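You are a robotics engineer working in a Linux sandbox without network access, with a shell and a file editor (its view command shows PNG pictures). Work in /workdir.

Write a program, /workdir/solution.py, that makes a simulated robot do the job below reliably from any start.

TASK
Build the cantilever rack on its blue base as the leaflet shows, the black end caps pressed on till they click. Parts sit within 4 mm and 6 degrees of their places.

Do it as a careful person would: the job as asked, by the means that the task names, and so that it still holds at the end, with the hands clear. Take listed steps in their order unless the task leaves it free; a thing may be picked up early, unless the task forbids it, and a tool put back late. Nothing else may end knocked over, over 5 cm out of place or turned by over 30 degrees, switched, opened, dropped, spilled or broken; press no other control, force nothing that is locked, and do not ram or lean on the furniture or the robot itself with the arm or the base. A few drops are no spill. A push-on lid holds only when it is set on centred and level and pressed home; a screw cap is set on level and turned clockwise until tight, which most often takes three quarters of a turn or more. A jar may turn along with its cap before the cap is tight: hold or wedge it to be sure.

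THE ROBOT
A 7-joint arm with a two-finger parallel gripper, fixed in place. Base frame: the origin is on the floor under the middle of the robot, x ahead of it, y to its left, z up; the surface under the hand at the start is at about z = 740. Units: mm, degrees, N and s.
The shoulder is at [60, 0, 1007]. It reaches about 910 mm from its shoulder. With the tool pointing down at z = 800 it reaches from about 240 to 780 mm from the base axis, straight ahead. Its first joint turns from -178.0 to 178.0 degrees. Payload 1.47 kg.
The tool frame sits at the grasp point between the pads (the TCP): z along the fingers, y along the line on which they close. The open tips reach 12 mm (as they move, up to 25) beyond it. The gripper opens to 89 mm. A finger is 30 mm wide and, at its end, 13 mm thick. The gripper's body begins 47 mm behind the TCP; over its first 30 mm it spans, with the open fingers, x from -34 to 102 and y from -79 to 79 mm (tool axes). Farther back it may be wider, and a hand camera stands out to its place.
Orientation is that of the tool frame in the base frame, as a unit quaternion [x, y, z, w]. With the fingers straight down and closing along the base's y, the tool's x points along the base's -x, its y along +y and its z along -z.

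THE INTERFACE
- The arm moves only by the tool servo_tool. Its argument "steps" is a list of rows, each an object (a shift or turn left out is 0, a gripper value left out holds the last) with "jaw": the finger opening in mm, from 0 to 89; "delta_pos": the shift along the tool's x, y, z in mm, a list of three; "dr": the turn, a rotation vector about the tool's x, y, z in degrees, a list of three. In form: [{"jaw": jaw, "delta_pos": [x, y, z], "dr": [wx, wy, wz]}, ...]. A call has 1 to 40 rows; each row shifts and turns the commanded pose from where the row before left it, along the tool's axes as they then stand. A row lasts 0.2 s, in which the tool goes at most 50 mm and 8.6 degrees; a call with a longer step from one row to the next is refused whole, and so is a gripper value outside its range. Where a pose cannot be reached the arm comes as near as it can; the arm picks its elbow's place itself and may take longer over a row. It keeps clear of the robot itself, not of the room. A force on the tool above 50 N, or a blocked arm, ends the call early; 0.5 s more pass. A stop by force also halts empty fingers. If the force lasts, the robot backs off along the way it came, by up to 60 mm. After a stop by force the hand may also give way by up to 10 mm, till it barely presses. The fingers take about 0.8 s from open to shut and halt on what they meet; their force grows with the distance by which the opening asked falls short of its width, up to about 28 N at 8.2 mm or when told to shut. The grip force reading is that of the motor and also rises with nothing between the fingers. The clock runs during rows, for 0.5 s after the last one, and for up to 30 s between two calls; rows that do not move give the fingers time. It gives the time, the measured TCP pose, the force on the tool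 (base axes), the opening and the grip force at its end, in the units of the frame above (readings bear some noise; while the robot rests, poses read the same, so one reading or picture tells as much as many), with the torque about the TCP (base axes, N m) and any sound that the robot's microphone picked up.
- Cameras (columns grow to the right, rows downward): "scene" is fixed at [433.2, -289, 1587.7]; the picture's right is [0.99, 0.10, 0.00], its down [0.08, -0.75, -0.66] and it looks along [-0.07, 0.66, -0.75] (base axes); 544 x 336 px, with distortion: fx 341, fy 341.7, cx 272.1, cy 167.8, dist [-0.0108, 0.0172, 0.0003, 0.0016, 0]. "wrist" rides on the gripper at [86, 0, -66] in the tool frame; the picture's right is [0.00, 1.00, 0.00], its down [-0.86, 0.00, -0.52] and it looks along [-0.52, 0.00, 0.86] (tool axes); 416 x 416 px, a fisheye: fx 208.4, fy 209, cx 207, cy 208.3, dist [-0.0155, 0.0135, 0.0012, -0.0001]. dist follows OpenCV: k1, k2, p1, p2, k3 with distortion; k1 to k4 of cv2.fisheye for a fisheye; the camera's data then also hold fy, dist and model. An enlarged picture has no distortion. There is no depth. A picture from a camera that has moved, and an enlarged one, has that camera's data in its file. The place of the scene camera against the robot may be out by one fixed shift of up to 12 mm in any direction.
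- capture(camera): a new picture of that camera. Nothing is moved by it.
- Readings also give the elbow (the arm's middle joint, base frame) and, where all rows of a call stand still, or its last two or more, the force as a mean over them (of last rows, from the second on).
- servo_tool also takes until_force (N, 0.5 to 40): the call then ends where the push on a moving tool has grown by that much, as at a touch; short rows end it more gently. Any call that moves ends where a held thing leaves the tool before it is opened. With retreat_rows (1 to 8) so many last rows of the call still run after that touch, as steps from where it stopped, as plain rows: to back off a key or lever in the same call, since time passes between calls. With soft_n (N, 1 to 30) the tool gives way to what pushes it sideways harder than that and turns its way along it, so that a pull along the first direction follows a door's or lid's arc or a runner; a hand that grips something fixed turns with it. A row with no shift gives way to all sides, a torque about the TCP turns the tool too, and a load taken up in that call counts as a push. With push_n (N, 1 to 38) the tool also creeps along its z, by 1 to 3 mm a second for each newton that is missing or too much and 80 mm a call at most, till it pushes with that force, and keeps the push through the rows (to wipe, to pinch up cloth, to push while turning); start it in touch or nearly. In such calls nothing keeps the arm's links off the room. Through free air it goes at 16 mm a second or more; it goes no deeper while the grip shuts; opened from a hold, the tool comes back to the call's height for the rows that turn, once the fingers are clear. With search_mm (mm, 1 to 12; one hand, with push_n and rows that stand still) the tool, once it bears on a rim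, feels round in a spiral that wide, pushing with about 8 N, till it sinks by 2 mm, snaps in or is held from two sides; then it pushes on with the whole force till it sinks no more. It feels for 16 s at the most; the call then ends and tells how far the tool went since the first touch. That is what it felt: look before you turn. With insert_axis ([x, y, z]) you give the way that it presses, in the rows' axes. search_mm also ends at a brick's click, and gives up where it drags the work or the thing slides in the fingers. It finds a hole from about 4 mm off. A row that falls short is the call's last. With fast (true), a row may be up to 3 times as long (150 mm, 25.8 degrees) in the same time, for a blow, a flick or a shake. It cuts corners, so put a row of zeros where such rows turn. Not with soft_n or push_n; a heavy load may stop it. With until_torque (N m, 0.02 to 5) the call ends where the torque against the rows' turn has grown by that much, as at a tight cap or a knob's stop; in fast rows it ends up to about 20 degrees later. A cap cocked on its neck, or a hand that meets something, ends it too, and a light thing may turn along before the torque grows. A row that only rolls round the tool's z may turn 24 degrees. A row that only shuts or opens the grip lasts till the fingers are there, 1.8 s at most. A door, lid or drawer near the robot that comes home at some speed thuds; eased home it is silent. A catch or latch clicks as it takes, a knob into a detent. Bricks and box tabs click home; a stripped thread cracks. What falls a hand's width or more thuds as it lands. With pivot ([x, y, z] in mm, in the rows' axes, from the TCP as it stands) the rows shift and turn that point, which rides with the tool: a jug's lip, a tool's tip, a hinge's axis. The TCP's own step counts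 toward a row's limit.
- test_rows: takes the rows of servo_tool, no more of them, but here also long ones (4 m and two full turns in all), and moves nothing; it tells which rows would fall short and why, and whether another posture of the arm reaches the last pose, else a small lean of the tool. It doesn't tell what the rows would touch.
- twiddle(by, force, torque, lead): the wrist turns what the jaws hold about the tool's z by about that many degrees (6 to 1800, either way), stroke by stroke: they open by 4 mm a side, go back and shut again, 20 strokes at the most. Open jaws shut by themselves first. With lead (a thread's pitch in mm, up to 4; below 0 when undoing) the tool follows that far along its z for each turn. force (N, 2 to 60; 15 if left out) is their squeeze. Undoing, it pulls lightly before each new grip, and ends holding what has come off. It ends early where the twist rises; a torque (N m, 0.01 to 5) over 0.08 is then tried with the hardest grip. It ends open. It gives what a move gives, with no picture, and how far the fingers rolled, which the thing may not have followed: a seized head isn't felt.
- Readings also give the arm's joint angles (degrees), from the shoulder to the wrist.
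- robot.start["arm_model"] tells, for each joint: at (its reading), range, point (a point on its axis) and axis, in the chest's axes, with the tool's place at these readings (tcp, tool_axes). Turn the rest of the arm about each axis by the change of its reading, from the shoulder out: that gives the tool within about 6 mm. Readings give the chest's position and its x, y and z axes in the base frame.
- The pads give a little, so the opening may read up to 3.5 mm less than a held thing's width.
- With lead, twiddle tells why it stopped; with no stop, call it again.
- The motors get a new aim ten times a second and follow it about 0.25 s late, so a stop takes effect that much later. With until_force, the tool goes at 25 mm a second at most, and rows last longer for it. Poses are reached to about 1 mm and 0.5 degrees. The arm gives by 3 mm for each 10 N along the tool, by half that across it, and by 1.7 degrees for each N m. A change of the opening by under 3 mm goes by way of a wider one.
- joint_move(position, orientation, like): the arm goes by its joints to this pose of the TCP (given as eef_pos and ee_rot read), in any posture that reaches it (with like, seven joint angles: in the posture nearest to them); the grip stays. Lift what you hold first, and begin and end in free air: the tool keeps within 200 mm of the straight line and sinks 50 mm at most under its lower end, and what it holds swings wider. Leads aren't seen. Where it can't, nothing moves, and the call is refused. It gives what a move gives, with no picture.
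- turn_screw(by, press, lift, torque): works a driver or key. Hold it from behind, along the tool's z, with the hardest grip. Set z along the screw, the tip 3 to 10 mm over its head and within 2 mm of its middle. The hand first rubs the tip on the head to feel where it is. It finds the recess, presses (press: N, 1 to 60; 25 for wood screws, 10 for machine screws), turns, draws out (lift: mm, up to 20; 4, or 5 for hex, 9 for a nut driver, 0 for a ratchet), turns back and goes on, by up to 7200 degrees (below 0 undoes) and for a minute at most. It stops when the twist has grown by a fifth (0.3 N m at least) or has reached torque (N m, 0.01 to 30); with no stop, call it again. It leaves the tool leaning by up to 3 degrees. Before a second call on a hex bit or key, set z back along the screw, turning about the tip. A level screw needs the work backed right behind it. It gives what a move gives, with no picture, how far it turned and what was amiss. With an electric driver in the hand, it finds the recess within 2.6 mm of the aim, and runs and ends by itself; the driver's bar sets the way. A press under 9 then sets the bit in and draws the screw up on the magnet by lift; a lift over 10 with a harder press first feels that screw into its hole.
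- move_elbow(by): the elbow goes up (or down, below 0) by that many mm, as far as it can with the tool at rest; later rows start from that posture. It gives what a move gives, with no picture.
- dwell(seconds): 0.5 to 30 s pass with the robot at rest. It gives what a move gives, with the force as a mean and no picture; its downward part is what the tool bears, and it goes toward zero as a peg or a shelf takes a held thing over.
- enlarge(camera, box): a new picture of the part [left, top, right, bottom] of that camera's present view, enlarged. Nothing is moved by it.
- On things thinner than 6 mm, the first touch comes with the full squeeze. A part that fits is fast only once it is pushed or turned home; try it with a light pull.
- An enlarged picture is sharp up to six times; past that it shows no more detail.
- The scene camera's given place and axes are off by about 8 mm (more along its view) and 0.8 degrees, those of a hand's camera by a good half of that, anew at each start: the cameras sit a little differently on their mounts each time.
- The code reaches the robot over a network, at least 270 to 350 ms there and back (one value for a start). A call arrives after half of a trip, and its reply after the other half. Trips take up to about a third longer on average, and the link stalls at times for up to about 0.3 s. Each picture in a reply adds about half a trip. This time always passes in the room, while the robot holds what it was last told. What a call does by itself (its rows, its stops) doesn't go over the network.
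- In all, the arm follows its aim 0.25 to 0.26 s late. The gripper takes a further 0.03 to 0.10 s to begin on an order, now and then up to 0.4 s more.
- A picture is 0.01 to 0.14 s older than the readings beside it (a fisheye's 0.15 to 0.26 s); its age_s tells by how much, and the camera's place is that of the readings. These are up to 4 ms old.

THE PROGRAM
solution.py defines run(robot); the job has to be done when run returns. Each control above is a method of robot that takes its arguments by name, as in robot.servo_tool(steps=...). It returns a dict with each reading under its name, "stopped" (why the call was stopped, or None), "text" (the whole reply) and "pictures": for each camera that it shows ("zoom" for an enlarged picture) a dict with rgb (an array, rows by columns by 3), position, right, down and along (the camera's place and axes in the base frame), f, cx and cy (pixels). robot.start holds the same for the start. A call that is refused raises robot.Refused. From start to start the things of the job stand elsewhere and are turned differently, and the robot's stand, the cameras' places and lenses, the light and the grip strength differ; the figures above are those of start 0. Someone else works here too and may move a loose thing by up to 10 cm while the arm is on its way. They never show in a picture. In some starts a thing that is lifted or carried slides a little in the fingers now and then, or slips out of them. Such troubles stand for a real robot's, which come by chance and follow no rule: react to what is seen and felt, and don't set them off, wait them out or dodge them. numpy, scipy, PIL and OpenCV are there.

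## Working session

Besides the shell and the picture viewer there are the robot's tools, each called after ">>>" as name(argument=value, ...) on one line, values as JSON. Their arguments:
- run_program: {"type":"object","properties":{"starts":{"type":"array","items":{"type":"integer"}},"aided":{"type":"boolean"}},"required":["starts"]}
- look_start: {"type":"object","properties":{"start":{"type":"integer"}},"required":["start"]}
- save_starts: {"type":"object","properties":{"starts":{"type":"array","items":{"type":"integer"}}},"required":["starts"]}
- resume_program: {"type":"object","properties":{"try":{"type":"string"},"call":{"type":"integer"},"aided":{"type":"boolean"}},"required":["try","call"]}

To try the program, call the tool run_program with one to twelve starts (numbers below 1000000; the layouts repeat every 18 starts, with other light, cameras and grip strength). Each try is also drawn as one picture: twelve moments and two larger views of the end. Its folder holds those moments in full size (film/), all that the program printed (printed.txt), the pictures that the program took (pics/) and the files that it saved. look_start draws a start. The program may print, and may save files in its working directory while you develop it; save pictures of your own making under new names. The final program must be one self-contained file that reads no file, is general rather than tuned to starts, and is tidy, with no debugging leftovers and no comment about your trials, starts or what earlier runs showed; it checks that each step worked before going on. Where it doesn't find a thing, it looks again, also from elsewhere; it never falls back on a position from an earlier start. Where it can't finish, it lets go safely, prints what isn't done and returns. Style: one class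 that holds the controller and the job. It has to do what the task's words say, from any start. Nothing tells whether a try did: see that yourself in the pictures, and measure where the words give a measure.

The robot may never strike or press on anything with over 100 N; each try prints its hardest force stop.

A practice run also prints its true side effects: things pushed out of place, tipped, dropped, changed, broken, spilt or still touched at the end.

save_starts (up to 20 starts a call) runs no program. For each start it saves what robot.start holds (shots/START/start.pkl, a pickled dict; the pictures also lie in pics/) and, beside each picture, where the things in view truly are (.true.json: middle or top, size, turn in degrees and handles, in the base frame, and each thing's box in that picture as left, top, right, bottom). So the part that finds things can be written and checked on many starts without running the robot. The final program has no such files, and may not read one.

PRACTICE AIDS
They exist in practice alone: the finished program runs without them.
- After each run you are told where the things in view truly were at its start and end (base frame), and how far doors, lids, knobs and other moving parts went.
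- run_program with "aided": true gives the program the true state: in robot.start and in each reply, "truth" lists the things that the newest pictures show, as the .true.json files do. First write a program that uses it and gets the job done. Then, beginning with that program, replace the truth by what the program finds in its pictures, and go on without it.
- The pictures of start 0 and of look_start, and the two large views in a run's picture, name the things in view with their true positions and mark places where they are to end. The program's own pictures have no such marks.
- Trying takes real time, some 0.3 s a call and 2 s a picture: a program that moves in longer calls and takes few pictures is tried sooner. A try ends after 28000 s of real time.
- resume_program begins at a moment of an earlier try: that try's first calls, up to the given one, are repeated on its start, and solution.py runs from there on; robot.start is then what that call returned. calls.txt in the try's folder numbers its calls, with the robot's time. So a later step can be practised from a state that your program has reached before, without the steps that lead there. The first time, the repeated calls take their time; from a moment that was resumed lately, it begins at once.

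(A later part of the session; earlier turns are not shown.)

View /tmp/a.png

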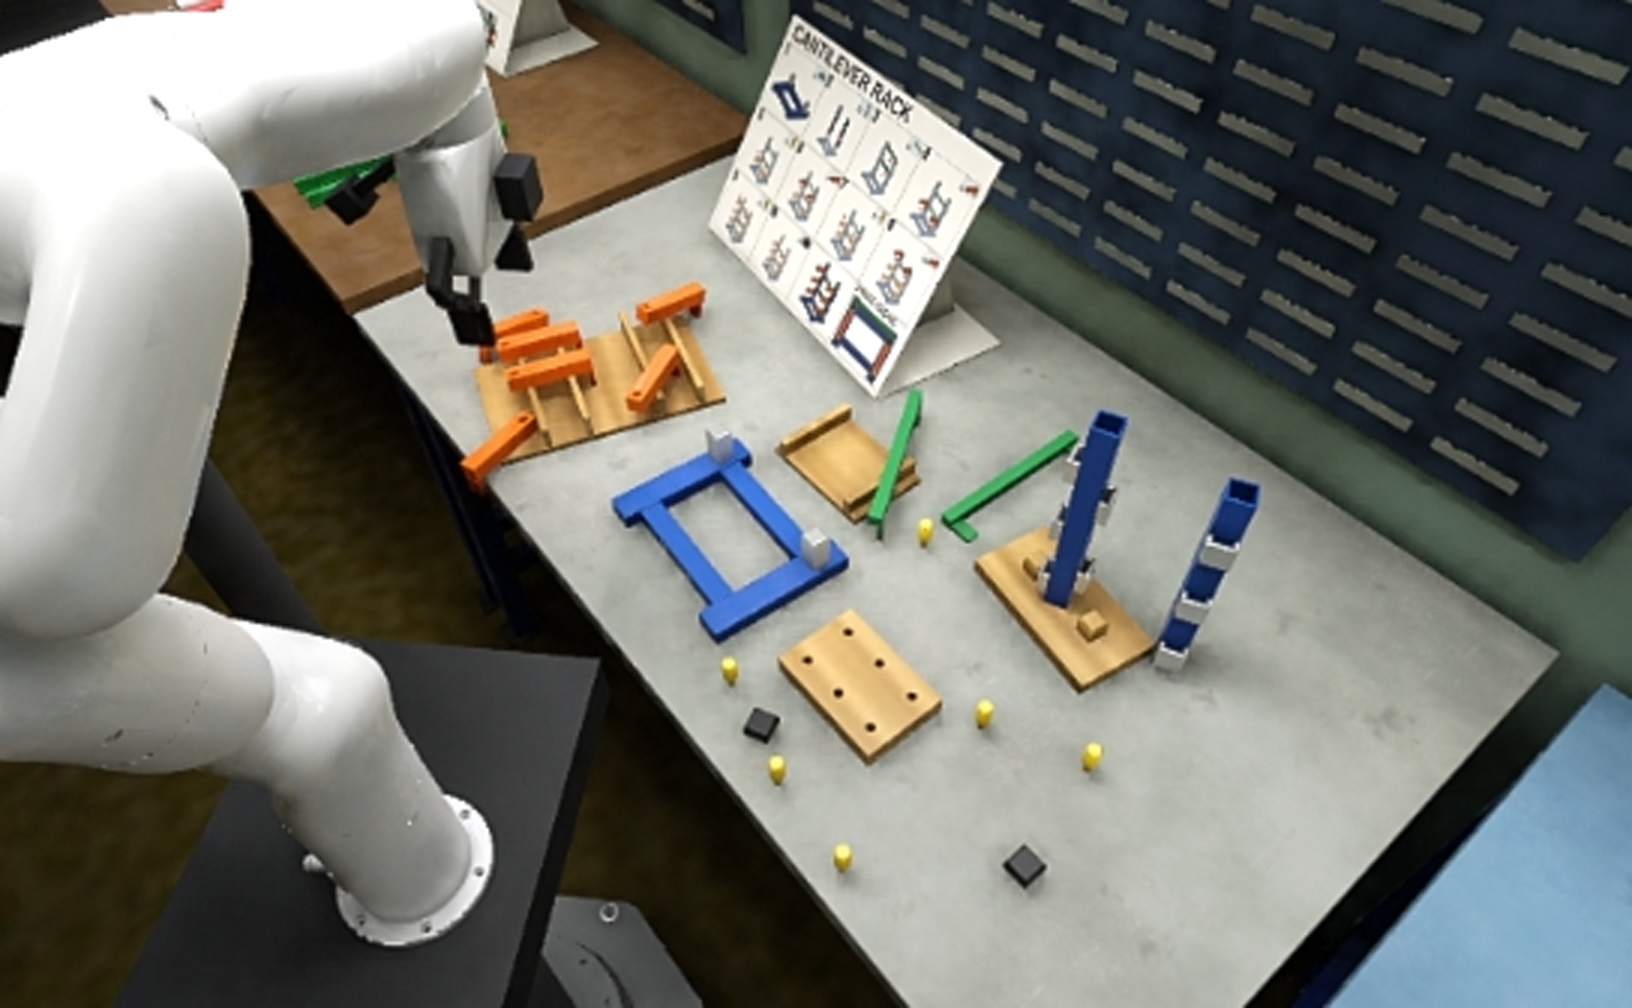

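View /tmp/b.png

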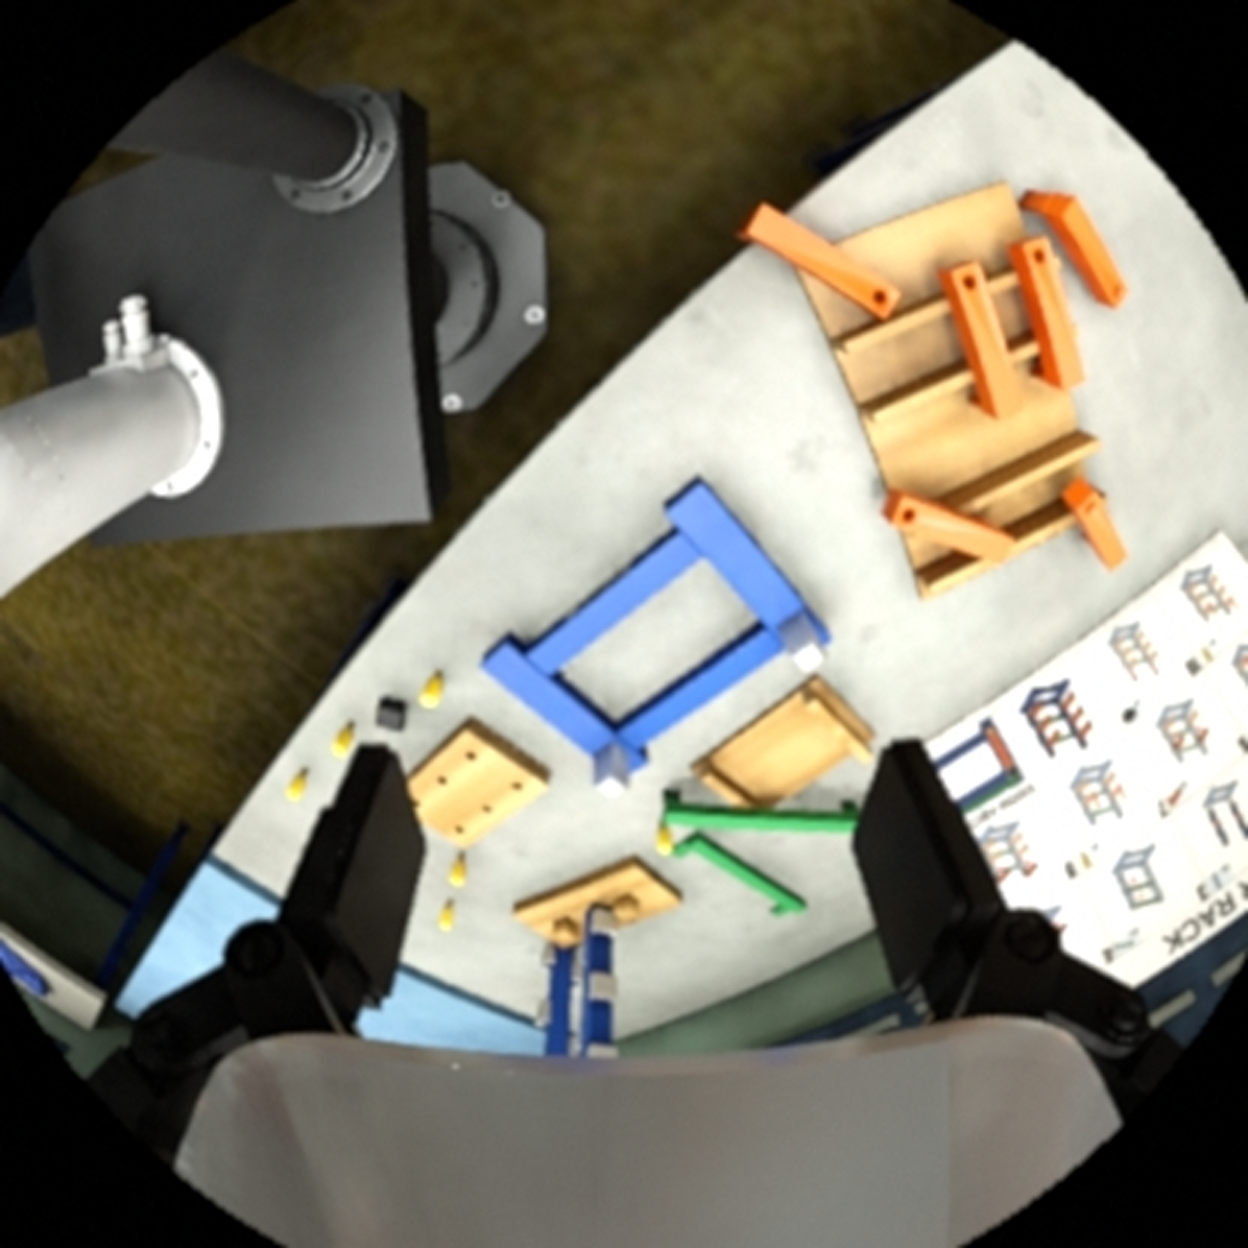

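```bash
cd /workdir; python3 -c "
import cv2,numpy as np
for g in range(3):
    ims=[cv2.resize(cv2.imread(f'shots/{i}/pics/000_scene.png'),None,fx=1.75,fy=1.75,interpolation=cv2.INTER_CUBIC) for i in range(g*6,g*6+6)]
    for k,im in enumerate(ims): cv2.putText(im,str(g*6+k),(10,30),0,1,(0,0,255),2)
    cv2.imwrite(f'/tmp/m{g}.png',np.vstack([np.hstack(ims[i:i+2]) for i in (0,2,4)]))
"
python3 - <<'E'
import json
for s in range(18):
    print('---',s)
    T={}
    for c in ('scene','wrist'):
        for t in json.load(open(f'/workdir/shots/{s}/pics/000_{c}.true.json'))['things']:
            T[(t['name'],tuple(t['centre']))]=t
    for k in sorted(T):
        t=T[k]; print(t['name'],t['centre'],t['size'],t['yaw'],t['tilt'],t['foot_top_z'],{a:b for a,b in t.items() if a not in('name','centre','size','yaw','tilt','foot_top_z','box')} or '')
E
```

```text
--- 0
blue rack base [262.0, 375.0, 771.0] [212.0, 160.0, 62.0] -48.0 0 [740.0, 802.0] 
blue upright [602.0, 323.0, 878.0] [25.0, 46.0, 240.0] -112.0 0 [758.0, 998.0] 
blue upright [705.0, 274.0, 860.0] [25.0, 46.0, 240.0] -17.0 0 [740.0, 980.0] 
green back tie [433.0, 483.0, 762.0] [200.0, 15.0, 41.0] 80.0 2 [740.0, 785.0] 
orange arm [-58.0, 664.0, 750.0] [20.0, 98.0, 46.0] 149.0 16 [715.0, 786.0] 
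orange arm [-12.0, 469.0, 746.0] [20.0, 98.0, 46.0] 153.0 0 [723.0, 769.0] 
orange arm [-5.0, 618.0, 774.0] [20.0, 98.0, 46.0] -61.0 0 [751.0, 797.0] 
orange arm [22.0, 569.0, 774.0] [20.0, 98.0, 46.0] -61.0 0 [751.0, 797.0] 
orange arm [137.0, 704.0, 773.0] [20.0, 98.0, 46.0] -37.0 13 [739.0, 806.0] 
orange arm [147.0, 567.0, 774.0] [20.0, 98.0, 46.0] -15.0 0 [751.0, 797.0] 
yellow stop pin [294.0, 203.0, 759.0] [14.0, 14.0, 38.0] 148.0 0 [740.0, 778.0] 
yellow stop pin [350.0, 108.0, 759.0] [14.0, 14.0, 38.0] -162.0 0 [740.0, 778.0] 
yellow stop pin [413.0, 37.0, 759.0] [14.0, 14.0, 38.0] 177.0 0 [740.0, 778.0] 
yellow stop pin [468.0, 388.0, 759.0] [14.0, 14.0, 38.0] 28.0 0 [740.0, 778.0] 
yellow stop pin [528.0, 181.0, 759.0] [14.0, 14.0, 38.0] -156.0 0 [740.0, 778.0] 
yellow stop pin [621.0, 149.0, 759.0] [14.0, 14.0, 38.0] -17.0 0 [740.0, 778.0] 
--- 1
blue rack base [398.0, 310.0, 771.0] [212.0, 160.0, 62.0] -41.0 0 [740.0, 802.0] 
blue upright [443.0, 121.0, 860.0] [25.0, 46.0, 240.0] -152.0 0 [740.0, 980.0] 
blue upright [685.0, 326.0, 860.0] [25.0, 46.0, 240.0] -179.0 0 [740.0, 980.0] 
green back tie [498.0, 405.0, 762.0] [200.0, 15.0, 41.0] -35.0 0 [742.0, 783.0] 
orange arm [104.0, 547.0, 750.0] [20.0, 98.0, 46.0] -123.0 16 [715.0, 786.0] 
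orange arm [109.0, 456.0, 750.0] [20.0, 98.0, 46.0] -147.0 16 [715.0, 786.0] 
orange arm [187.0, 592.0, 750.0] [20.0, 98.0, 46.0] -63.0 16 [715.0, 786.0] 
orange arm [297.0, 717.0, 750.0] [20.0, 98.0, 46.0] -95.0 90 [740.0, 760.0] 
orange arm [310.0, 548.0, 774.0] [20.0, 98.0, 46.0] -99.0 3 [749.0, 799.0] 
orange arm [390.0, 482.0, 760.0] [20.0, 98.0, 46.0] -74.0 119 [740.0, 780.0] 
yellow stop pin [336.0, 186.0, 759.0] [14.0, 14.0, 38.0] -77.0 0 [740.0, 778.0] 
yellow stop pin [396.0, 150.0, 759.0] [14.0, 14.0, 38.0] -122.0 0 [740.0, 778.0] 
yellow stop pin [567.0, 283.0, 759.0] [14.0, 14.0, 38.0] 25.0 0 [740.0, 778.0] 
yellow stop pin [609.0, -18.0, 759.0] [14.0, 14.0, 38.0] 84.0 0 [740.0, 778.0] 
yellow stop pin [627.0, -94.0, 759.0] [14.0, 14.0, 38.0] 103.0 0 [740.0, 778.0] 
yellow stop pin [704.0, 66.0, 759.0] [14.0, 14.0, 38.0] 174.0 0 [740.0, 778.0] 
--- 2
blue rack base [332.0, 375.0, 771.0] [212.0, 160.0, 62.0] -45.0 0 [740.0, 802.0] 
blue upright [487.0, 172.0, 785.0] [25.0, 46.0, 240.0] -29.0 90 [762.0, 808.0] 
blue upright [595.0, 84.0, 860.0] [25.0, 46.0, 240.0] 33.0 0 [740.0, 980.0] 
green back tie [466.0, 509.0, 762.0] [200.0, 15.0, 41.0] -45.0 0 [742.0, 783.0] 
green back tie [661.0, 376.0, 747.0] [200.0, 15.0, 41.0] -31.0 90 [740.0, 755.0] 
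orange arm [79.0, 649.0, 750.0] [20.0, 98.0, 46.0] -7.0 16 [715.0, 786.0] 
orange arm [148.0, 434.0, 759.0] [20.0, 98.0, 46.0] 45.0 96 [740.0, 779.0] 
orange arm [173.0, 720.0, 755.0] [20.0, 98.0, 46.0] -140.0 21 [716.0, 794.0] 
orange arm [193.0, 577.0, 759.0] [20.0, 98.0, 46.0] 141.0 90 [749.0, 769.0] 
orange arm [197.0, 504.0, 759.0] [20.0, 98.0, 46.0] 144.0 90 [749.0, 769.0] 
orange arm [341.0, 589.0, 750.0] [20.0, 98.0, 46.0] -36.0 16 [715.0, 786.0] 
yellow stop pin [221.0, 308.0, 759.0] [14.0, 14.0, 38.0] -79.0 0 [740.0, 778.0] 
yellow stop pin [279.0, 265.0, 759.0] [14.0, 14.0, 38.0] -27.0 0 [740.0, 778.0] 
yellow stop pin [568.0, 460.0, 759.0] [14.0, 14.0, 38.0] -169.0 0 [740.0, 778.0] 
yellow stop pin [610.0, 31.0, 759.0] [14.0, 14.0, 38.0] -112.0 0 [740.0, 778.0] 
yellow stop pin [682.0, 176.0, 759.0] [14.0, 14.0, 38.0] -97.0 0 [740.0, 778.0] 
--- 3
blue rack base [135.0, 453.0, 771.0] [212.0, 160.0, 62.0] -3.0 0 [740.0, 802.0] 
blue upright [413.0, 356.0, 860.0] [25.0, 46.0, 240.0] -169.0 0 [740.0, 980.0] 
blue upright [507.0, 450.0, 860.0] [25.0, 46.0, 240.0] -45.0 0 [740.0, 980.0] 
green back tie [228.0, 715.0, 747.0] [200.0, 15.0, 41.0] -76.0 90 [740.0, 755.0] 
orange arm [-304.0, 528.0, 750.0] [20.0, 98.0, 46.0] -173.0 16 [715.0, 786.0] 
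orange arm [-193.0, 408.0, 763.0] [20.0, 98.0, 46.0] 23.0 27 [720.0, 805.0] 
orange arm [-167.0, 570.0, 774.0] [20.0, 98.0, 46.0] 140.0 0 [751.0, 797.0] 
orange arm [-112.0, 455.0, 774.0] [20.0, 98.0, 46.0] -3.0 0 [751.0, 797.0] 
orange arm [-38.0, 336.0, 750.0] [20.0, 98.0, 46.0] 83.0 16 [715.0, 786.0] 
orange arm [-32.0, 624.0, 763.0] [20.0, 98.0, 46.0] 28.0 180 [740.0, 786.0] 
yellow stop pin [217.0, 325.0, 759.0] [14.0, 14.0, 38.0] 98.0 0 [740.0, 778.0] 
yellow stop pin [316.0, 337.0, 759.0] [14.0, 14.0, 38.0] 137.0 0 [740.0, 778.0] 
yellow stop pin [437.0, 410.0, 759.0] [14.0, 14.0, 38.0] -71.0 0 [740.0, 778.0] 
yellow stop pin [453.0, 515.0, 759.0] [14.0, 14.0, 38.0] 44.0 0 [740.0, 778.0] 
yellow stop pin [497.0, 337.0, 759.0] [14.0, 14.0, 38.0] -99.0 0 [740.0, 778.0] 
yellow stop pin [498.0, 550.0, 759.0] [14.0, 14.0, 38.0] -97.0 0 [740.0, 778.0] 
--- 4
blue rack base [245.0, 393.0, 771.0] [212.0, 160.0, 62.0] -11.0 0 [740.0, 802.0] 
blue upright [517.0, 502.0, 878.0] [25.0, 46.0, 240.0] -161.0 0 [758.0, 998.0] 
blue upright [683.0, 520.0, 860.0] [25.0, 46.0, 240.0] 31.0 0 [740.0, 980.0] 
green back tie [412.0, 665.0, 747.0] [200.0, 15.0, 41.0] -90.0 90 [740.0, 755.0] 
orange arm [-119.0, 392.0, 750.0] [20.0, 98.0, 46.0] 103.0 16 [715.0, 786.0] 
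orange arm [-104.0, 470.0, 750.0] [20.0, 98.0, 46.0] 45.0 16 [715.0, 786.0] 
orange arm [-59.0, 323.0, 755.0] [20.0, 98.0, 46.0] 99.0 10 [723.0, 786.0] 
orange arm [-21.0, 585.0, 755.0] [20.0, 98.0, 46.0] -106.0 21 [716.0, 794.0] 
orange arm [15.0, 476.0, 765.0] [20.0, 98.0, 46.0] 5.0 22 [725.0, 805.0] 
orange arm [92.0, 604.0, 763.0] [20.0, 98.0, 46.0] 102.0 180 [740.0, 786.0] 
yellow stop pin [397.0, 287.0, 759.0] [14.0, 14.0, 38.0] -52.0 0 [740.0, 778.0] 
yellow stop pin [400.0, 526.0, 759.0] [14.0, 14.0, 38.0] -33.0 0 [740.0, 778.0] 
yellow stop pin [455.0, 469.0, 759.0] [14.0, 14.0, 38.0] 1.0 0 [740.0, 778.0] 
yellow stop pin [487.0, 296.0, 759.0] [14.0, 14.0, 38.0] 9.0 0 [740.0, 778.0] 
yellow stop pin [570.0, 311.0, 759.0] [14.0, 14.0, 38.0] 17.0 0 [740.0, 778.0] 
yellow stop pin [646.0, 412.0, 759.0] [14.0, 14.0, 38.0] 142.0 0 [740.0, 778.0] 
--- 5
blue rack base [336.0, 367.0, 771.0] [212.0, 160.0, 62.0] -91.0 0 [740.0, 802.0] 
blue upright [428.0, 635.0, 860.0] [25.0, 46.0, 240.0] 1.0 0 [740.0, 980.0] 
blue upright [749.0, 502.0, 860.0] [25.0, 46.0, 240.0] 69.0 0 [740.0, 980.0] 
green back tie [309.0, 516.0, 762.0] [200.0, 15.0, 41.0] 3.0 0 [742.0, 783.0] 
orange arm [-138.0, 383.0, 750.0] [20.0, 98.0, 46.0] 84.0 90 [740.0, 760.0] 
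orange arm [-74.0, 309.0, 758.0] [20.0, 98.0, 46.0] -7.0 87 [739.0, 777.0] 
orange arm [-54.0, 490.0, 758.0] [20.0, 98.0, 46.0] -90.0 48 [723.0, 792.0] 
orange arm [-12.0, 581.0, 750.0] [20.0, 98.0, 46.0] 3.0 90 [740.0, 760.0] 
orange arm [40.0, 498.0, 774.0] [20.0, 98.0, 46.0] -7.0 0 [751.0, 797.0] 
orange arm [177.0, 540.0, 750.0] [20.0, 98.0, 46.0] -2.0 16 [715.0, 786.0] 
yellow stop pin [439.0, 527.0, 759.0] [14.0, 14.0, 38.0] -67.0 0 [740.0, 778.0] 
yellow stop pin [460.0, 414.0, 759.0] [14.0, 14.0, 38.0] 92.0 0 [740.0, 778.0] 
yellow stop pin [472.0, 675.0, 759.0] [14.0, 14.0, 38.0] 102.0 0 [740.0, 778.0] 
yellow stop pin [477.0, 336.0, 759.0] [14.0, 14.0, 38.0] -120.0 0 [740.0, 778.0] 
yellow stop pin [691.0, 291.0, 759.0] [14.0, 14.0, 38.0] 162.0 0 [740.0, 778.0] 
yellow stop pin [779.0, 344.0, 759.0] [14.0, 14.0, 38.0] -98.0 0 [740.0, 778.0] 
--- 6
blue rack base [337.0, 273.0, 771.0] [212.0, 160.0, 62.0] -42.0 0 [740.0, 802.0] 
blue upright [427.0, 393.0, 780.0] [25.0, 46.0, 240.0] -139.0 81 [738.0, 822.0] 
blue upright [540.0, 163.0, 860.0] [25.0, 46.0, 240.0] 49.0 0 [740.0, 980.0] 
green back tie [637.0, 371.0, 747.0] [200.0, 15.0, 41.0] -40.0 90 [740.0, 755.0] 
orange arm [32.0, 513.0, 750.0] [20.0, 98.0, 46.0] -176.0 16 [715.0, 786.0] 
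orange arm [154.0, 352.0, 751.0] [20.0, 98.0, 46.0] 65.0 16 [715.0, 786.0] 
orange arm [172.0, 679.0, 750.0] [20.0, 98.0, 46.0] -4.0 16 [715.0, 786.0] 
orange arm [182.0, 509.0, 773.0] [20.0, 98.0, 46.0] -40.0 2 [749.0, 798.0] 
orange arm [203.0, 425.0, 774.0] [20.0, 98.0, 46.0] -43.0 0 [751.0, 797.0] 
orange arm [267.0, 422.0, 753.0] [20.0, 98.0, 46.0] 145.0 32 [718.0, 788.0] 
yellow stop pin [311.0, 143.0, 759.0] [14.0, 14.0, 38.0] 28.0 0 [740.0, 778.0] 
yellow stop pin [432.0, 123.0, 765.0] [14.0, 14.0, 38.0] -27.0 0 [746.0, 784.0] 
yellow stop pin [467.0, 317.0, 759.0] [14.0, 14.0, 38.0] 39.0 5 [740.0, 779.0] 
yellow stop pin [547.0, -27.0, 759.0] [14.0, 14.0, 38.0] 43.0 0 [740.0, 778.0] 
yellow stop pin [627.0, 612.0, 747.0] [14.0, 14.0, 38.0] -78.0 90 [738.0, 756.0] 
yellow stop pin [703.0, 77.0, 759.0] [14.0, 14.0, 38.0] 42.0 0 [740.0, 778.0] 
--- 7
blue rack base [360.0, 361.0, 771.0] [212.0, 160.0, 62.0] -179.0 0 [740.0, 802.0] 
blue upright [417.0, 220.0, 860.0] [25.0, 46.0, 240.0] -35.0 0 [740.0, 980.0] 
blue upright [619.0, 167.0, 860.0] [25.0, 46.0, 240.0] 34.0 0 [740.0, 980.0] 
green back tie [513.0, 323.0, 762.0] [200.0, 15.0, 41.0] 95.0 0 [742.0, 783.0] 
orange arm [331.0, 600.0, 759.0] [20.0, 98.0, 46.0] 47.0 90 [749.0, 769.0] 
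orange arm [395.0, 727.0, 750.0] [20.0, 98.0, 46.0] 158.0 16 [715.0, 786.0] 
orange arm [396.0, 574.0, 774.0] [20.0, 98.0, 46.0] 27.0 0 [751.0, 797.0] 
orange arm [519.0, 676.0, 750.0] [20.0, 98.0, 46.0] 6.0 90 [740.0, 760.0] 
orange arm [522.0, 569.0, 774.0] [20.0, 98.0, 46.0] -90.0 0 [751.0, 797.0] 
orange arm [523.0, 513.0, 774.0] [20.0, 98.0, 46.0] -90.0 0 [751.0, 797.0] 
yellow stop pin [347.0, 236.0, 759.0] [14.0, 14.0, 38.0] -126.0 0 [740.0, 778.0] 
yellow stop pin [388.0, 7.0, 759.0] [14.0, 14.0, 38.0] -144.0 0 [740.0, 778.0] 
yellow stop pin [461.0, -135.0, 759.0] [14.0, 14.0, 38.0] 179.0 0 [740.0, 778.0] 
yellow stop pin [636.0, 0.0, 759.0] [14.0, 14.0, 38.0] 122.0 0 [740.0, 778.0] 
yellow stop pin [680.0, 341.0, 759.0] [14.0, 14.0, 38.0] -68.0 0 [740.0, 778.0] 
yellow stop pin [705.0, 169.0, 759.0] [14.0, 14.0, 38.0] 107.0 0 [740.0, 778.0] 
--- 8
blue rack base [507.0, 226.0, 771.0] [212.0, 160.0, 62.0] -87.0 0 [740.0, 802.0] 
blue upright [547.0, -153.0, 860.0] [25.0, 46.0, 240.0] 35.0 0 [740.0, 980.0] 
blue upright [611.0, 192.0, 765.0] [25.0, 46.0, 240.0] 159.0 85 [739.0, 790.0] 
green back tie [788.0, 129.0, 747.0] [200.0, 15.0, 41.0] -104.0 90 [740.0, 755.0] 
orange arm [409.0, 491.0, 759.0] [20.0, 98.0, 46.0] 98.0 90 [749.0, 769.0] 
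orange arm [467.0, 645.0, 755.0] [20.0, 98.0, 46.0] -81.0 10 [723.0, 786.0] 
orange arm [555.0, 379.0, 754.0] [20.0, 98.0, 46.0] 89.0 100 [740.0, 768.0] 
orange arm [562.0, 548.0, 765.0] [20.0, 98.0, 46.0] -95.0 22 [725.0, 805.0] 
orange arm [577.0, 476.0, 774.0] [20.0, 98.0, 46.0] -112.0 0 [751.0, 797.0] 
orange arm [689.0, 598.0, 750.0] [20.0, 98.0, 46.0] 2.0 16 [715.0, 786.0] 
yellow stop pin [394.0, 262.0, 759.0] [14.0, 14.0, 38.0] -116.0 0 [740.0, 778.0] 
yellow stop pin [395.0, 227.0, 759.0] [14.0, 14.0, 38.0] 81.0 0 [740.0, 778.0] 
yellow stop pin [406.0, 91.0, 759.0] [14.0, 14.0, 38.0] -84.0 0 [740.0, 778.0] 
yellow stop pin [537.0, 344.0, 747.0] [14.0, 14.0, 38.0] 101.0 90 [739.0, 755.0] 
yellow stop pin [612.0, -193.0, 759.0] [14.0, 14.0, 38.0] -78.0 0 [740.0, 778.0] 
yellow stop pin [731.0, -64.0, 759.0] [14.0, 14.0, 38.0] 84.0 0 [740.0, 778.0] 
--- 9
blue rack base [312.0, 279.0, 771.0] [212.0, 160.0, 62.0] 44.0 0 [740.0, 802.0] 
blue upright [420.0, 190.0, 860.0] [25.0, 46.0, 240.0] 157.0 0 [740.0, 980.0] 
blue upright [752.0, 353.0, 763.0] [25.0, 46.0, 240.0] 137.0 90 [740.0, 786.0] 
green back tie [431.0, 403.0, 762.0] [200.0, 15.0, 41.0] -45.0 0 [742.0, 783.0] 
orange arm [112.0, 417.0, 755.0] [20.0, 98.0, 46.0] 136.0 10 [723.0, 786.0] 
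orange arm [172.0, 603.0, 759.0] [20.0, 98.0, 46.0] 131.0 90 [749.0, 769.0] 
orange arm [199.0, 354.0, 750.0] [20.0, 98.0, 46.0] 111.0 16 [715.0, 786.0] 
orange arm [223.0, 706.0, 750.0] [20.0, 98.0, 46.0] 22.0 90 [740.0, 760.0] 
orange arm [231.0, 487.0, 755.0] [20.0, 98.0, 46.0] -132.0 10 [723.0, 786.0] 
orange arm [292.0, 551.0, 759.0] [20.0, 98.0, 46.0] 148.0 90 [749.0, 769.0] 
yellow stop pin [328.0, 445.0, 759.0] [14.0, 14.0, 38.0] -126.0 0 [740.0, 778.0] 
yellow stop pin [510.0, -29.0, 759.0] [14.0, 14.0, 38.0] 83.0 0 [740.0, 778.0] 
yellow stop pin [534.0, 271.0, 759.0] [14.0, 14.0, 38.0] 150.0 0 [740.0, 778.0] 
yellow stop pin [584.0, 57.0, 759.0] [14.0, 14.0, 38.0] 31.0 0 [740.0, 778.0] 
yellow stop pin [648.0, 24.0, 759.0] [14.0, 14.0, 38.0] -143.0 0 [740.0, 778.0] 
yellow stop pin [681.0, 53.0, 759.0] [14.0, 14.0, 38.0] 10.0 0 [740.0, 778.0] 
--- 10
blue rack base [403.0, 304.0, 771.0] [212.0, 160.0, 62.0] -45.0 0 [740.0, 802.0] 
blue upright [656.0, 102.0, 860.0] [25.0, 46.0, 240.0] 112.0 0 [740.0, 980.0] 
blue upright [693.0, 396.0, 860.0] [25.0, 46.0, 240.0] 97.0 0 [740.0, 980.0] 
green back tie [479.0, 409.0, 762.0] [200.0, 15.0, 41.0] -50.0 0 [742.0, 783.0] 
orange arm [53.0, 541.0, 750.0] [20.0, 98.0, 46.0] -129.0 16 [715.0, 786.0] 
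orange arm [119.0, 461.0, 770.0] [20.0, 98.0, 46.0] 152.0 9 [740.0, 801.0] 
orange arm [137.0, 601.0, 750.0] [20.0, 98.0, 46.0] 53.0 90 [740.0, 760.0] 
orange arm [242.0, 436.0, 759.0] [20.0, 98.0, 46.0] 147.0 90 [749.0, 769.0] 
orange arm [289.0, 625.0, 770.0] [20.0, 98.0, 46.0] -7.0 10 [739.0, 801.0] 
orange arm [632.0, 481.0, 750.0] [20.0, 98.0, 46.0] 11.0 16 [715.0, 786.0] 
yellow stop pin [318.0, 212.0, 759.0] [14.0, 14.0, 38.0] -103.0 0 [740.0, 778.0] 
yellow stop pin [396.0, 137.0, 759.0] [14.0, 14.0, 38.0] -84.0 0 [740.0, 778.0] 
yellow stop pin [441.0, 125.0, 759.0] [14.0, 14.0, 38.0] 162.0 0 [740.0, 778.0] 
yellow stop pin [474.0, 76.0, 759.0] [14.0, 14.0, 38.0] 82.0 0 [740.0, 778.0] 
yellow stop pin [703.0, 11.0, 759.0] [14.0, 14.0, 38.0] 6.0 0 [740.0, 778.0] 
yellow stop pin [731.0, 38.0, 759.0] [14.0, 14.0, 38.0] -105.0 0 [740.0, 778.0] 
--- 11
blue rack base [350.0, -270.0, 771.0] [212.0, 160.0, 62.0] -90.0 0 [740.0, 802.0] 
blue upright [447.0, -416.0, 860.0] [25.0, 46.0, 240.0] -9.0 0 [740.0, 980.0] 
blue upright [661.0, -377.0, 764.0] [25.0, 46.0, 240.0] 179.0 96 [740.0, 789.0] 
green back tie [478.0, -269.0, 762.0] [200.0, 15.0, 41.0] -95.0 0 [742.0, 783.0] 
orange arm [217.0, -136.0, 750.0] [20.0, 98.0, 46.0] -8.0 16 [715.0, 786.0] 
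orange arm [281.0, -87.0, 759.0] [20.0, 98.0, 46.0] 71.0 90 [749.0, 769.0] 
orange arm [356.0, 96.0, 750.0] [20.0, 98.0, 46.0] -87.0 16 [715.0, 786.0] 
orange arm [470.0, 51.0, 770.0] [20.0, 98.0, 46.0] 51.0 10 [739.0, 800.0] 
orange arm [498.0, -138.0, 760.0] [20.0, 98.0, 46.0] -72.0 119 [740.0, 780.0] 
orange arm [516.0, -90.0, 771.0] [20.0, 98.0, 46.0] -99.0 10 [740.0, 803.0] 
yellow stop pin [236.0, -619.0, 759.0] [14.0, 14.0, 38.0] -164.0 0 [740.0, 778.0] 
yellow stop pin [239.0, -653.0, 759.0] [14.0, 14.0, 38.0] -21.0 0 [740.0, 778.0] 
yellow stop pin [239.0, -358.0, 759.0] [14.0, 14.0, 38.0] 144.0 0 [740.0, 778.0] 
yellow stop pin [412.0, -573.0, 759.0] [14.0, 14.0, 38.0] -170.0 0 [740.0, 778.0] 
yellow stop pin [475.0, -658.0, 759.0] [14.0, 14.0, 38.0] -12.0 0 [740.0, 778.0] 
yellow stop pin [495.0, -418.0, 759.0] [14.0, 14.0, 38.0] -163.0 0 [740.0, 778.0] 
--- 12
blue rack base [199.0, 375.0, 771.0] [212.0, 160.0, 62.0] 3.0 0 [740.0, 802.0] 
blue upright [389.0, 578.0, 878.0] [25.0, 46.0, 240.0] 77.0 0 [758.0, 998.0] 
blue upright [565.0, 540.0, 860.0] [25.0, 46.0, 240.0] -73.0 0 [740.0, 980.0] 
green back tie [157.0, 559.0, 762.0] [200.0, 15.0, 41.0] 166.0 0 [742.0, 783.0] 
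orange arm [-195.0, 423.0, 750.0] [20.0, 98.0, 46.0] -7.0 16 [715.0, 786.0] 
orange arm [-148.0, 538.0, 758.0] [20.0, 98.0, 46.0] -90.0 46 [722.0, 793.0] 
orange arm [-120.0, 305.0, 756.0] [20.0, 98.0, 46.0] 92.0 107 [740.0, 773.0] 
orange arm [-75.0, 529.0, 774.0] [20.0, 98.0, 46.0] 0.0 0 [751.0, 797.0] 
orange arm [0.0, 298.0, 750.0] [20.0, 98.0, 46.0] 99.0 16 [715.0, 786.0] 
orange arm [47.0, 436.0, 750.0] [20.0, 98.0, 46.0] 16.0 16 [715.0, 786.0] 
yellow stop pin [132.0, 255.0, 759.0] [14.0, 14.0, 38.0] -56.0 0 [740.0, 778.0] 
yellow stop pin [361.0, 646.0, 759.0] [14.0, 14.0, 38.0] 2.0 0 [740.0, 778.0] 
yellow stop pin [379.0, 287.0, 759.0] [14.0, 14.0, 38.0] 128.0 0 [740.0, 778.0] 
yellow stop pin [427.0, 324.0, 759.0] [14.0, 14.0, 38.0] -28.0 0 [740.0, 778.0] 
yellow stop pin [503.0, 449.0, 759.0] [14.0, 14.0, 38.0] -65.0 0 [740.0, 778.0] 
yellow stop pin [536.0, 435.0, 759.0] [14.0, 14.0, 38.0] -103.0 0 [740.0, 778.0] 
--- 13
blue rack base [277.0, 412.0, 771.0] [212.0, 160.0, 62.0] -1.0 0 [740.0, 802.0] 
blue upright [557.0, 466.0, 860.0] [25.0, 46.0, 240.0] 159.0 0 [740.0, 980.0] 
blue upright [665.0, 439.0, 860.0] [25.0, 46.0, 240.0] -164.0 0 [740.0, 980.0] 
green back tie [272.0, 534.0, 762.0] [200.0, 15.0, 41.0] -1.0 0 [742.0, 783.0] 
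orange arm [-129.0, 527.0, 750.0] [20.0, 98.0, 46.0] 174.0 16 [715.0, 786.0] 
orange arm [-104.0, 425.0, 755.0] [20.0, 98.0, 46.0] 92.0 10 [723.0, 786.0] 
orange arm [-52.0, 311.0, 759.0] [20.0, 98.0, 46.0] 107.0 90 [749.0, 769.0] 
orange arm [12.0, 548.0, 762.0] [20.0, 98.0, 46.0] -161.0 32 [718.0, 806.0] 
orange arm [59.0, 310.0, 755.0] [20.0, 98.0, 46.0] 78.0 21 [716.0, 794.0] 
orange arm [102.0, 533.0, 762.0] [20.0, 98.0, 46.0] 140.0 31 [718.0, 805.0] 
yellow stop pin [310.0, 294.0, 759.0] [14.0, 14.0, 38.0] 41.0 0 [740.0, 778.0] 
yellow stop pin [366.0, 287.0, 759.0] [14.0, 14.0, 38.0] -92.0 0 [740.0, 778.0] 
yellow stop pin [447.0, 660.0, 759.0] [14.0, 14.0, 38.0] -71.0 0 [740.0, 778.0] 
yellow stop pin [532.0, 313.0, 759.0] [14.0, 14.0, 38.0] -90.0 0 [740.0, 778.0] 
yellow stop pin [609.0, 393.0, 759.0] [14.0, 14.0, 38.0] -126.0 0 [740.0, 778.0] 
yellow stop pin [678.0, 288.0, 759.0] [14.0, 14.0, 38.0] 169.0 0 [740.0, 778.0] 
--- 14
blue rack base [332.0, 305.0, 771.0] [212.0, 160.0, 62.0] -44.0 0 [740.0, 802.0] 
blue upright [503.0, -52.0, 860.0] [25.0, 46.0, 240.0] 133.0 0 [740.0, 980.0] 
blue upright [545.0, 24.0, 860.0] [25.0, 46.0, 240.0] 130.0 0 [740.0, 980.0] 
green back tie [462.0, 390.0, 762.0] [200.0, 15.0, 41.0] -29.0 0 [742.0, 783.0] 
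orange arm [50.0, 450.0, 759.0] [20.0, 98.0, 46.0] 1.0 90 [749.0, 769.0] 
orange arm [124.0, 658.0, 750.0] [20.0, 98.0, 46.0] 106.0 16 [715.0, 786.0] 
orange arm [152.0, 504.0, 774.0] [20.0, 98.0, 46.0] -179.0 0 [751.0, 797.0] 
orange arm [207.0, 605.0, 774.0] [20.0, 98.0, 46.0] -44.0 0 [751.0, 797.0] 
orange arm [243.0, 232.0, 750.0] [20.0, 98.0, 46.0] 44.0 16 [715.0, 786.0] 
orange arm [276.0, 461.0, 755.0] [20.0, 98.0, 46.0] 117.0 21 [716.0, 794.0] 
yellow stop pin [346.0, 117.0, 759.0] [14.0, 14.0, 38.0] -37.0 0 [740.0, 778.0] 
yellow stop pin [420.0, 36.0, 759.0] [14.0, 14.0, 38.0] 5.0 0 [740.0, 778.0] 
yellow stop pin [494.0, 242.0, 759.0] [14.0, 14.0, 38.0] -50.0 0 [740.0, 778.0] 
yellow stop pin [647.0, 463.0, 759.0] [14.0, 14.0, 38.0] -18.0 0 [740.0, 778.0] 
yellow stop pin [673.0, 106.0, 759.0] [14.0, 14.0, 38.0] 100.0 0 [740.0, 778.0] 
yellow stop pin [750.0, 375.0, 759.0] [14.0, 14.0, 38.0] -28.0 0 [740.0, 778.0] 
--- 15
blue rack base [350.0, -270.0, 771.0] [212.0, 160.0, 62.0] -90.0 0 [740.0, 802.0] 
blue upright [452.0, -548.0, 878.0] [25.0, 46.0, 240.0] 39.0 0 [758.0, 998.0] 
blue upright [565.0, -638.0, 860.0] [25.0, 46.0, 240.0] 96.0 0 [740.0, 980.0] 
green back tie [500.0, -281.0, 762.0] [200.0, 15.0, 41.0] -98.0 0 [742.0, 783.0] 
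orange arm [217.0, -273.0, 750.0] [20.0, 98.0, 46.0] 0.0 16 [715.0, 786.0] 
orange arm [336.0, 120.0, 750.0] [20.0, 98.0, 46.0] 150.0 16 [715.0, 786.0] 
orange arm [384.0, -101.0, 759.0] [20.0, 98.0, 46.0] 50.0 90 [749.0, 769.0] 
orange arm [454.0, -106.0, 774.0] [20.0, 98.0, 46.0] 44.0 0 [751.0, 797.0] 
orange arm [488.0, 131.0, 750.0] [20.0, 98.0, 46.0] 40.0 16 [715.0, 786.0] 
orange arm [559.0, 65.0, 750.0] [20.0, 98.0, 46.0] 176.0 16 [715.0, 786.0] 
yellow stop pin [229.0, -508.0, 759.0] [14.0, 14.0, 38.0] -131.0 0 [740.0, 778.0] 
yellow stop pin [232.0, -541.0, 759.0] [14.0, 14.0, 38.0] 171.0 0 [740.0, 778.0] 
yellow stop pin [339.0, -407.0, 759.0] [14.0, 14.0, 38.0] -7.0 0 [740.0, 778.0] 
yellow stop pin [351.0, -671.0, 759.0] [14.0, 14.0, 38.0] 16.0 0 [740.0, 778.0] 
yellow stop pin [502.0, -427.0, 759.0] [14.0, 14.0, 38.0] 95.0 0 [740.0, 778.0] 
yellow stop pin [582.0, -499.0, 759.0] [14.0, 14.0, 38.0] -22.0 0 [740.0, 778.0] 
--- 16
blue rack base [163.0, 414.0, 771.0] [212.0, 160.0, 62.0] -2.0 0 [740.0, 802.0] 
blue upright [398.0, 671.0, 860.0] [25.0, 46.0, 240.0] -146.0 0 [740.0, 980.0] 
blue upright [613.0, 455.0, 763.0] [25.0, 46.0, 240.0] -86.0 90 [740.0, 786.0] 
green back tie [182.0, 541.0, 762.0] [200.0, 15.0, 41.0] 1.0 0 [742.0, 783.0] 
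orange arm [-207.0, 582.0, 750.0] [20.0, 98.0, 46.0] 8.0 16 [715.0, 786.0] 
orange arm [-202.0, 351.0, 750.0] [20.0, 98.0, 46.0] -169.0 16 [715.0, 786.0] 
orange arm [-132.0, 506.0, 774.0] [20.0, 98.0, 46.0] -143.0 0 [751.0, 797.0] 
orange arm [-119.0, 419.0, 759.0] [20.0, 98.0, 46.0] 12.0 90 [749.0, 769.0] 
orange arm [-8.0, 274.0, 761.0] [20.0, 98.0, 46.0] 96.0 113 [740.0, 782.0] 
orange arm [3.0, 428.0, 759.0] [20.0, 98.0, 46.0] -142.0 90 [749.0, 769.0] 
yellow stop pin [397.0, 307.0, 759.0] [14.0, 14.0, 38.0] -158.0 0 [740.0, 778.0] 
yellow stop pin [409.0, 472.0, 759.0] [14.0, 14.0, 38.0] -94.0 0 [740.0, 778.0] 
yellow stop pin [545.0, 512.0, 759.0] [14.0, 14.0, 38.0] 71.0 0 [740.0, 778.0] 
yellow stop pin [546.0, 399.0, 759.0] [14.0, 14.0, 38.0] -163.0 0 [740.0, 778.0] 
yellow stop pin [582.0, 273.0, 759.0] [14.0, 14.0, 38.0] -77.0 0 [740.0, 778.0] 
yellow stop pin [622.0, 392.0, 759.0] [14.0, 14.0, 38.0] -90.0 0 [740.0, 778.0] 
--- 17
blue rack base [447.0, 177.0, 771.0] [212.0, 160.0, 62.0] -93.0 0 [740.0, 802.0] 
blue upright [364.0, -36.0, 773.0] [25.0, 46.0, 240.0] -86.0 98 [734.0, 813.0] 
blue upright [578.0, 32.0, 860.0] [25.0, 46.0, 240.0] 42.0 0 [740.0, 980.0] 
green back tie [725.0, 131.0, 747.0] [200.0, 15.0, 41.0] 56.0 90 [740.0, 755.0] 
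orange arm [323.0, 321.0, 750.0] [20.0, 98.0, 46.0] 129.0 90 [740.0, 760.0] 
orange arm [327.0, 416.0, 757.0] [20.0, 98.0, 46.0] -1.0 97 [738.0, 777.0] 
orange arm [404.0, 571.0, 750.0] [20.0, 98.0, 46.0] -114.0 16 [715.0, 786.0] 
orange arm [486.0, 344.0, 772.0] [20.0, 98.0, 46.0] 176.0 180 [749.0, 795.0] 
orange arm [513.0, 480.0, 765.0] [20.0, 98.0, 46.0] -131.0 31 [723.0, 806.0] 
orange arm [662.0, 409.0, 750.0] [20.0, 98.0, 46.0] 172.0 16 [715.0, 786.0] 
yellow stop pin [329.0, -154.0, 759.0] [14.0, 14.0, 38.0] -56.0 0 [740.0, 778.0] 
yellow stop pin [342.0, -78.0, 759.0] [14.0, 14.0, 38.0] -171.0 0 [740.0, 778.0] 
yellow stop pin [438.0, 35.0, 759.0] [14.0, 14.0, 38.0] 117.0 0 [740.0, 778.0] 
yellow stop pin [503.0, -171.0, 759.0] [14.0, 14.0, 38.0] -141.0 0 [740.0, 778.0] 
yellow stop pin [512.0, -287.0, 759.0] [14.0, 14.0, 38.0] -56.0 0 [740.0, 778.0] 
yellow stop pin [684.0, -117.0, 759.0] [14.0, 14.0, 38.0] 45.0 0 [740.0, 778.0] 
```

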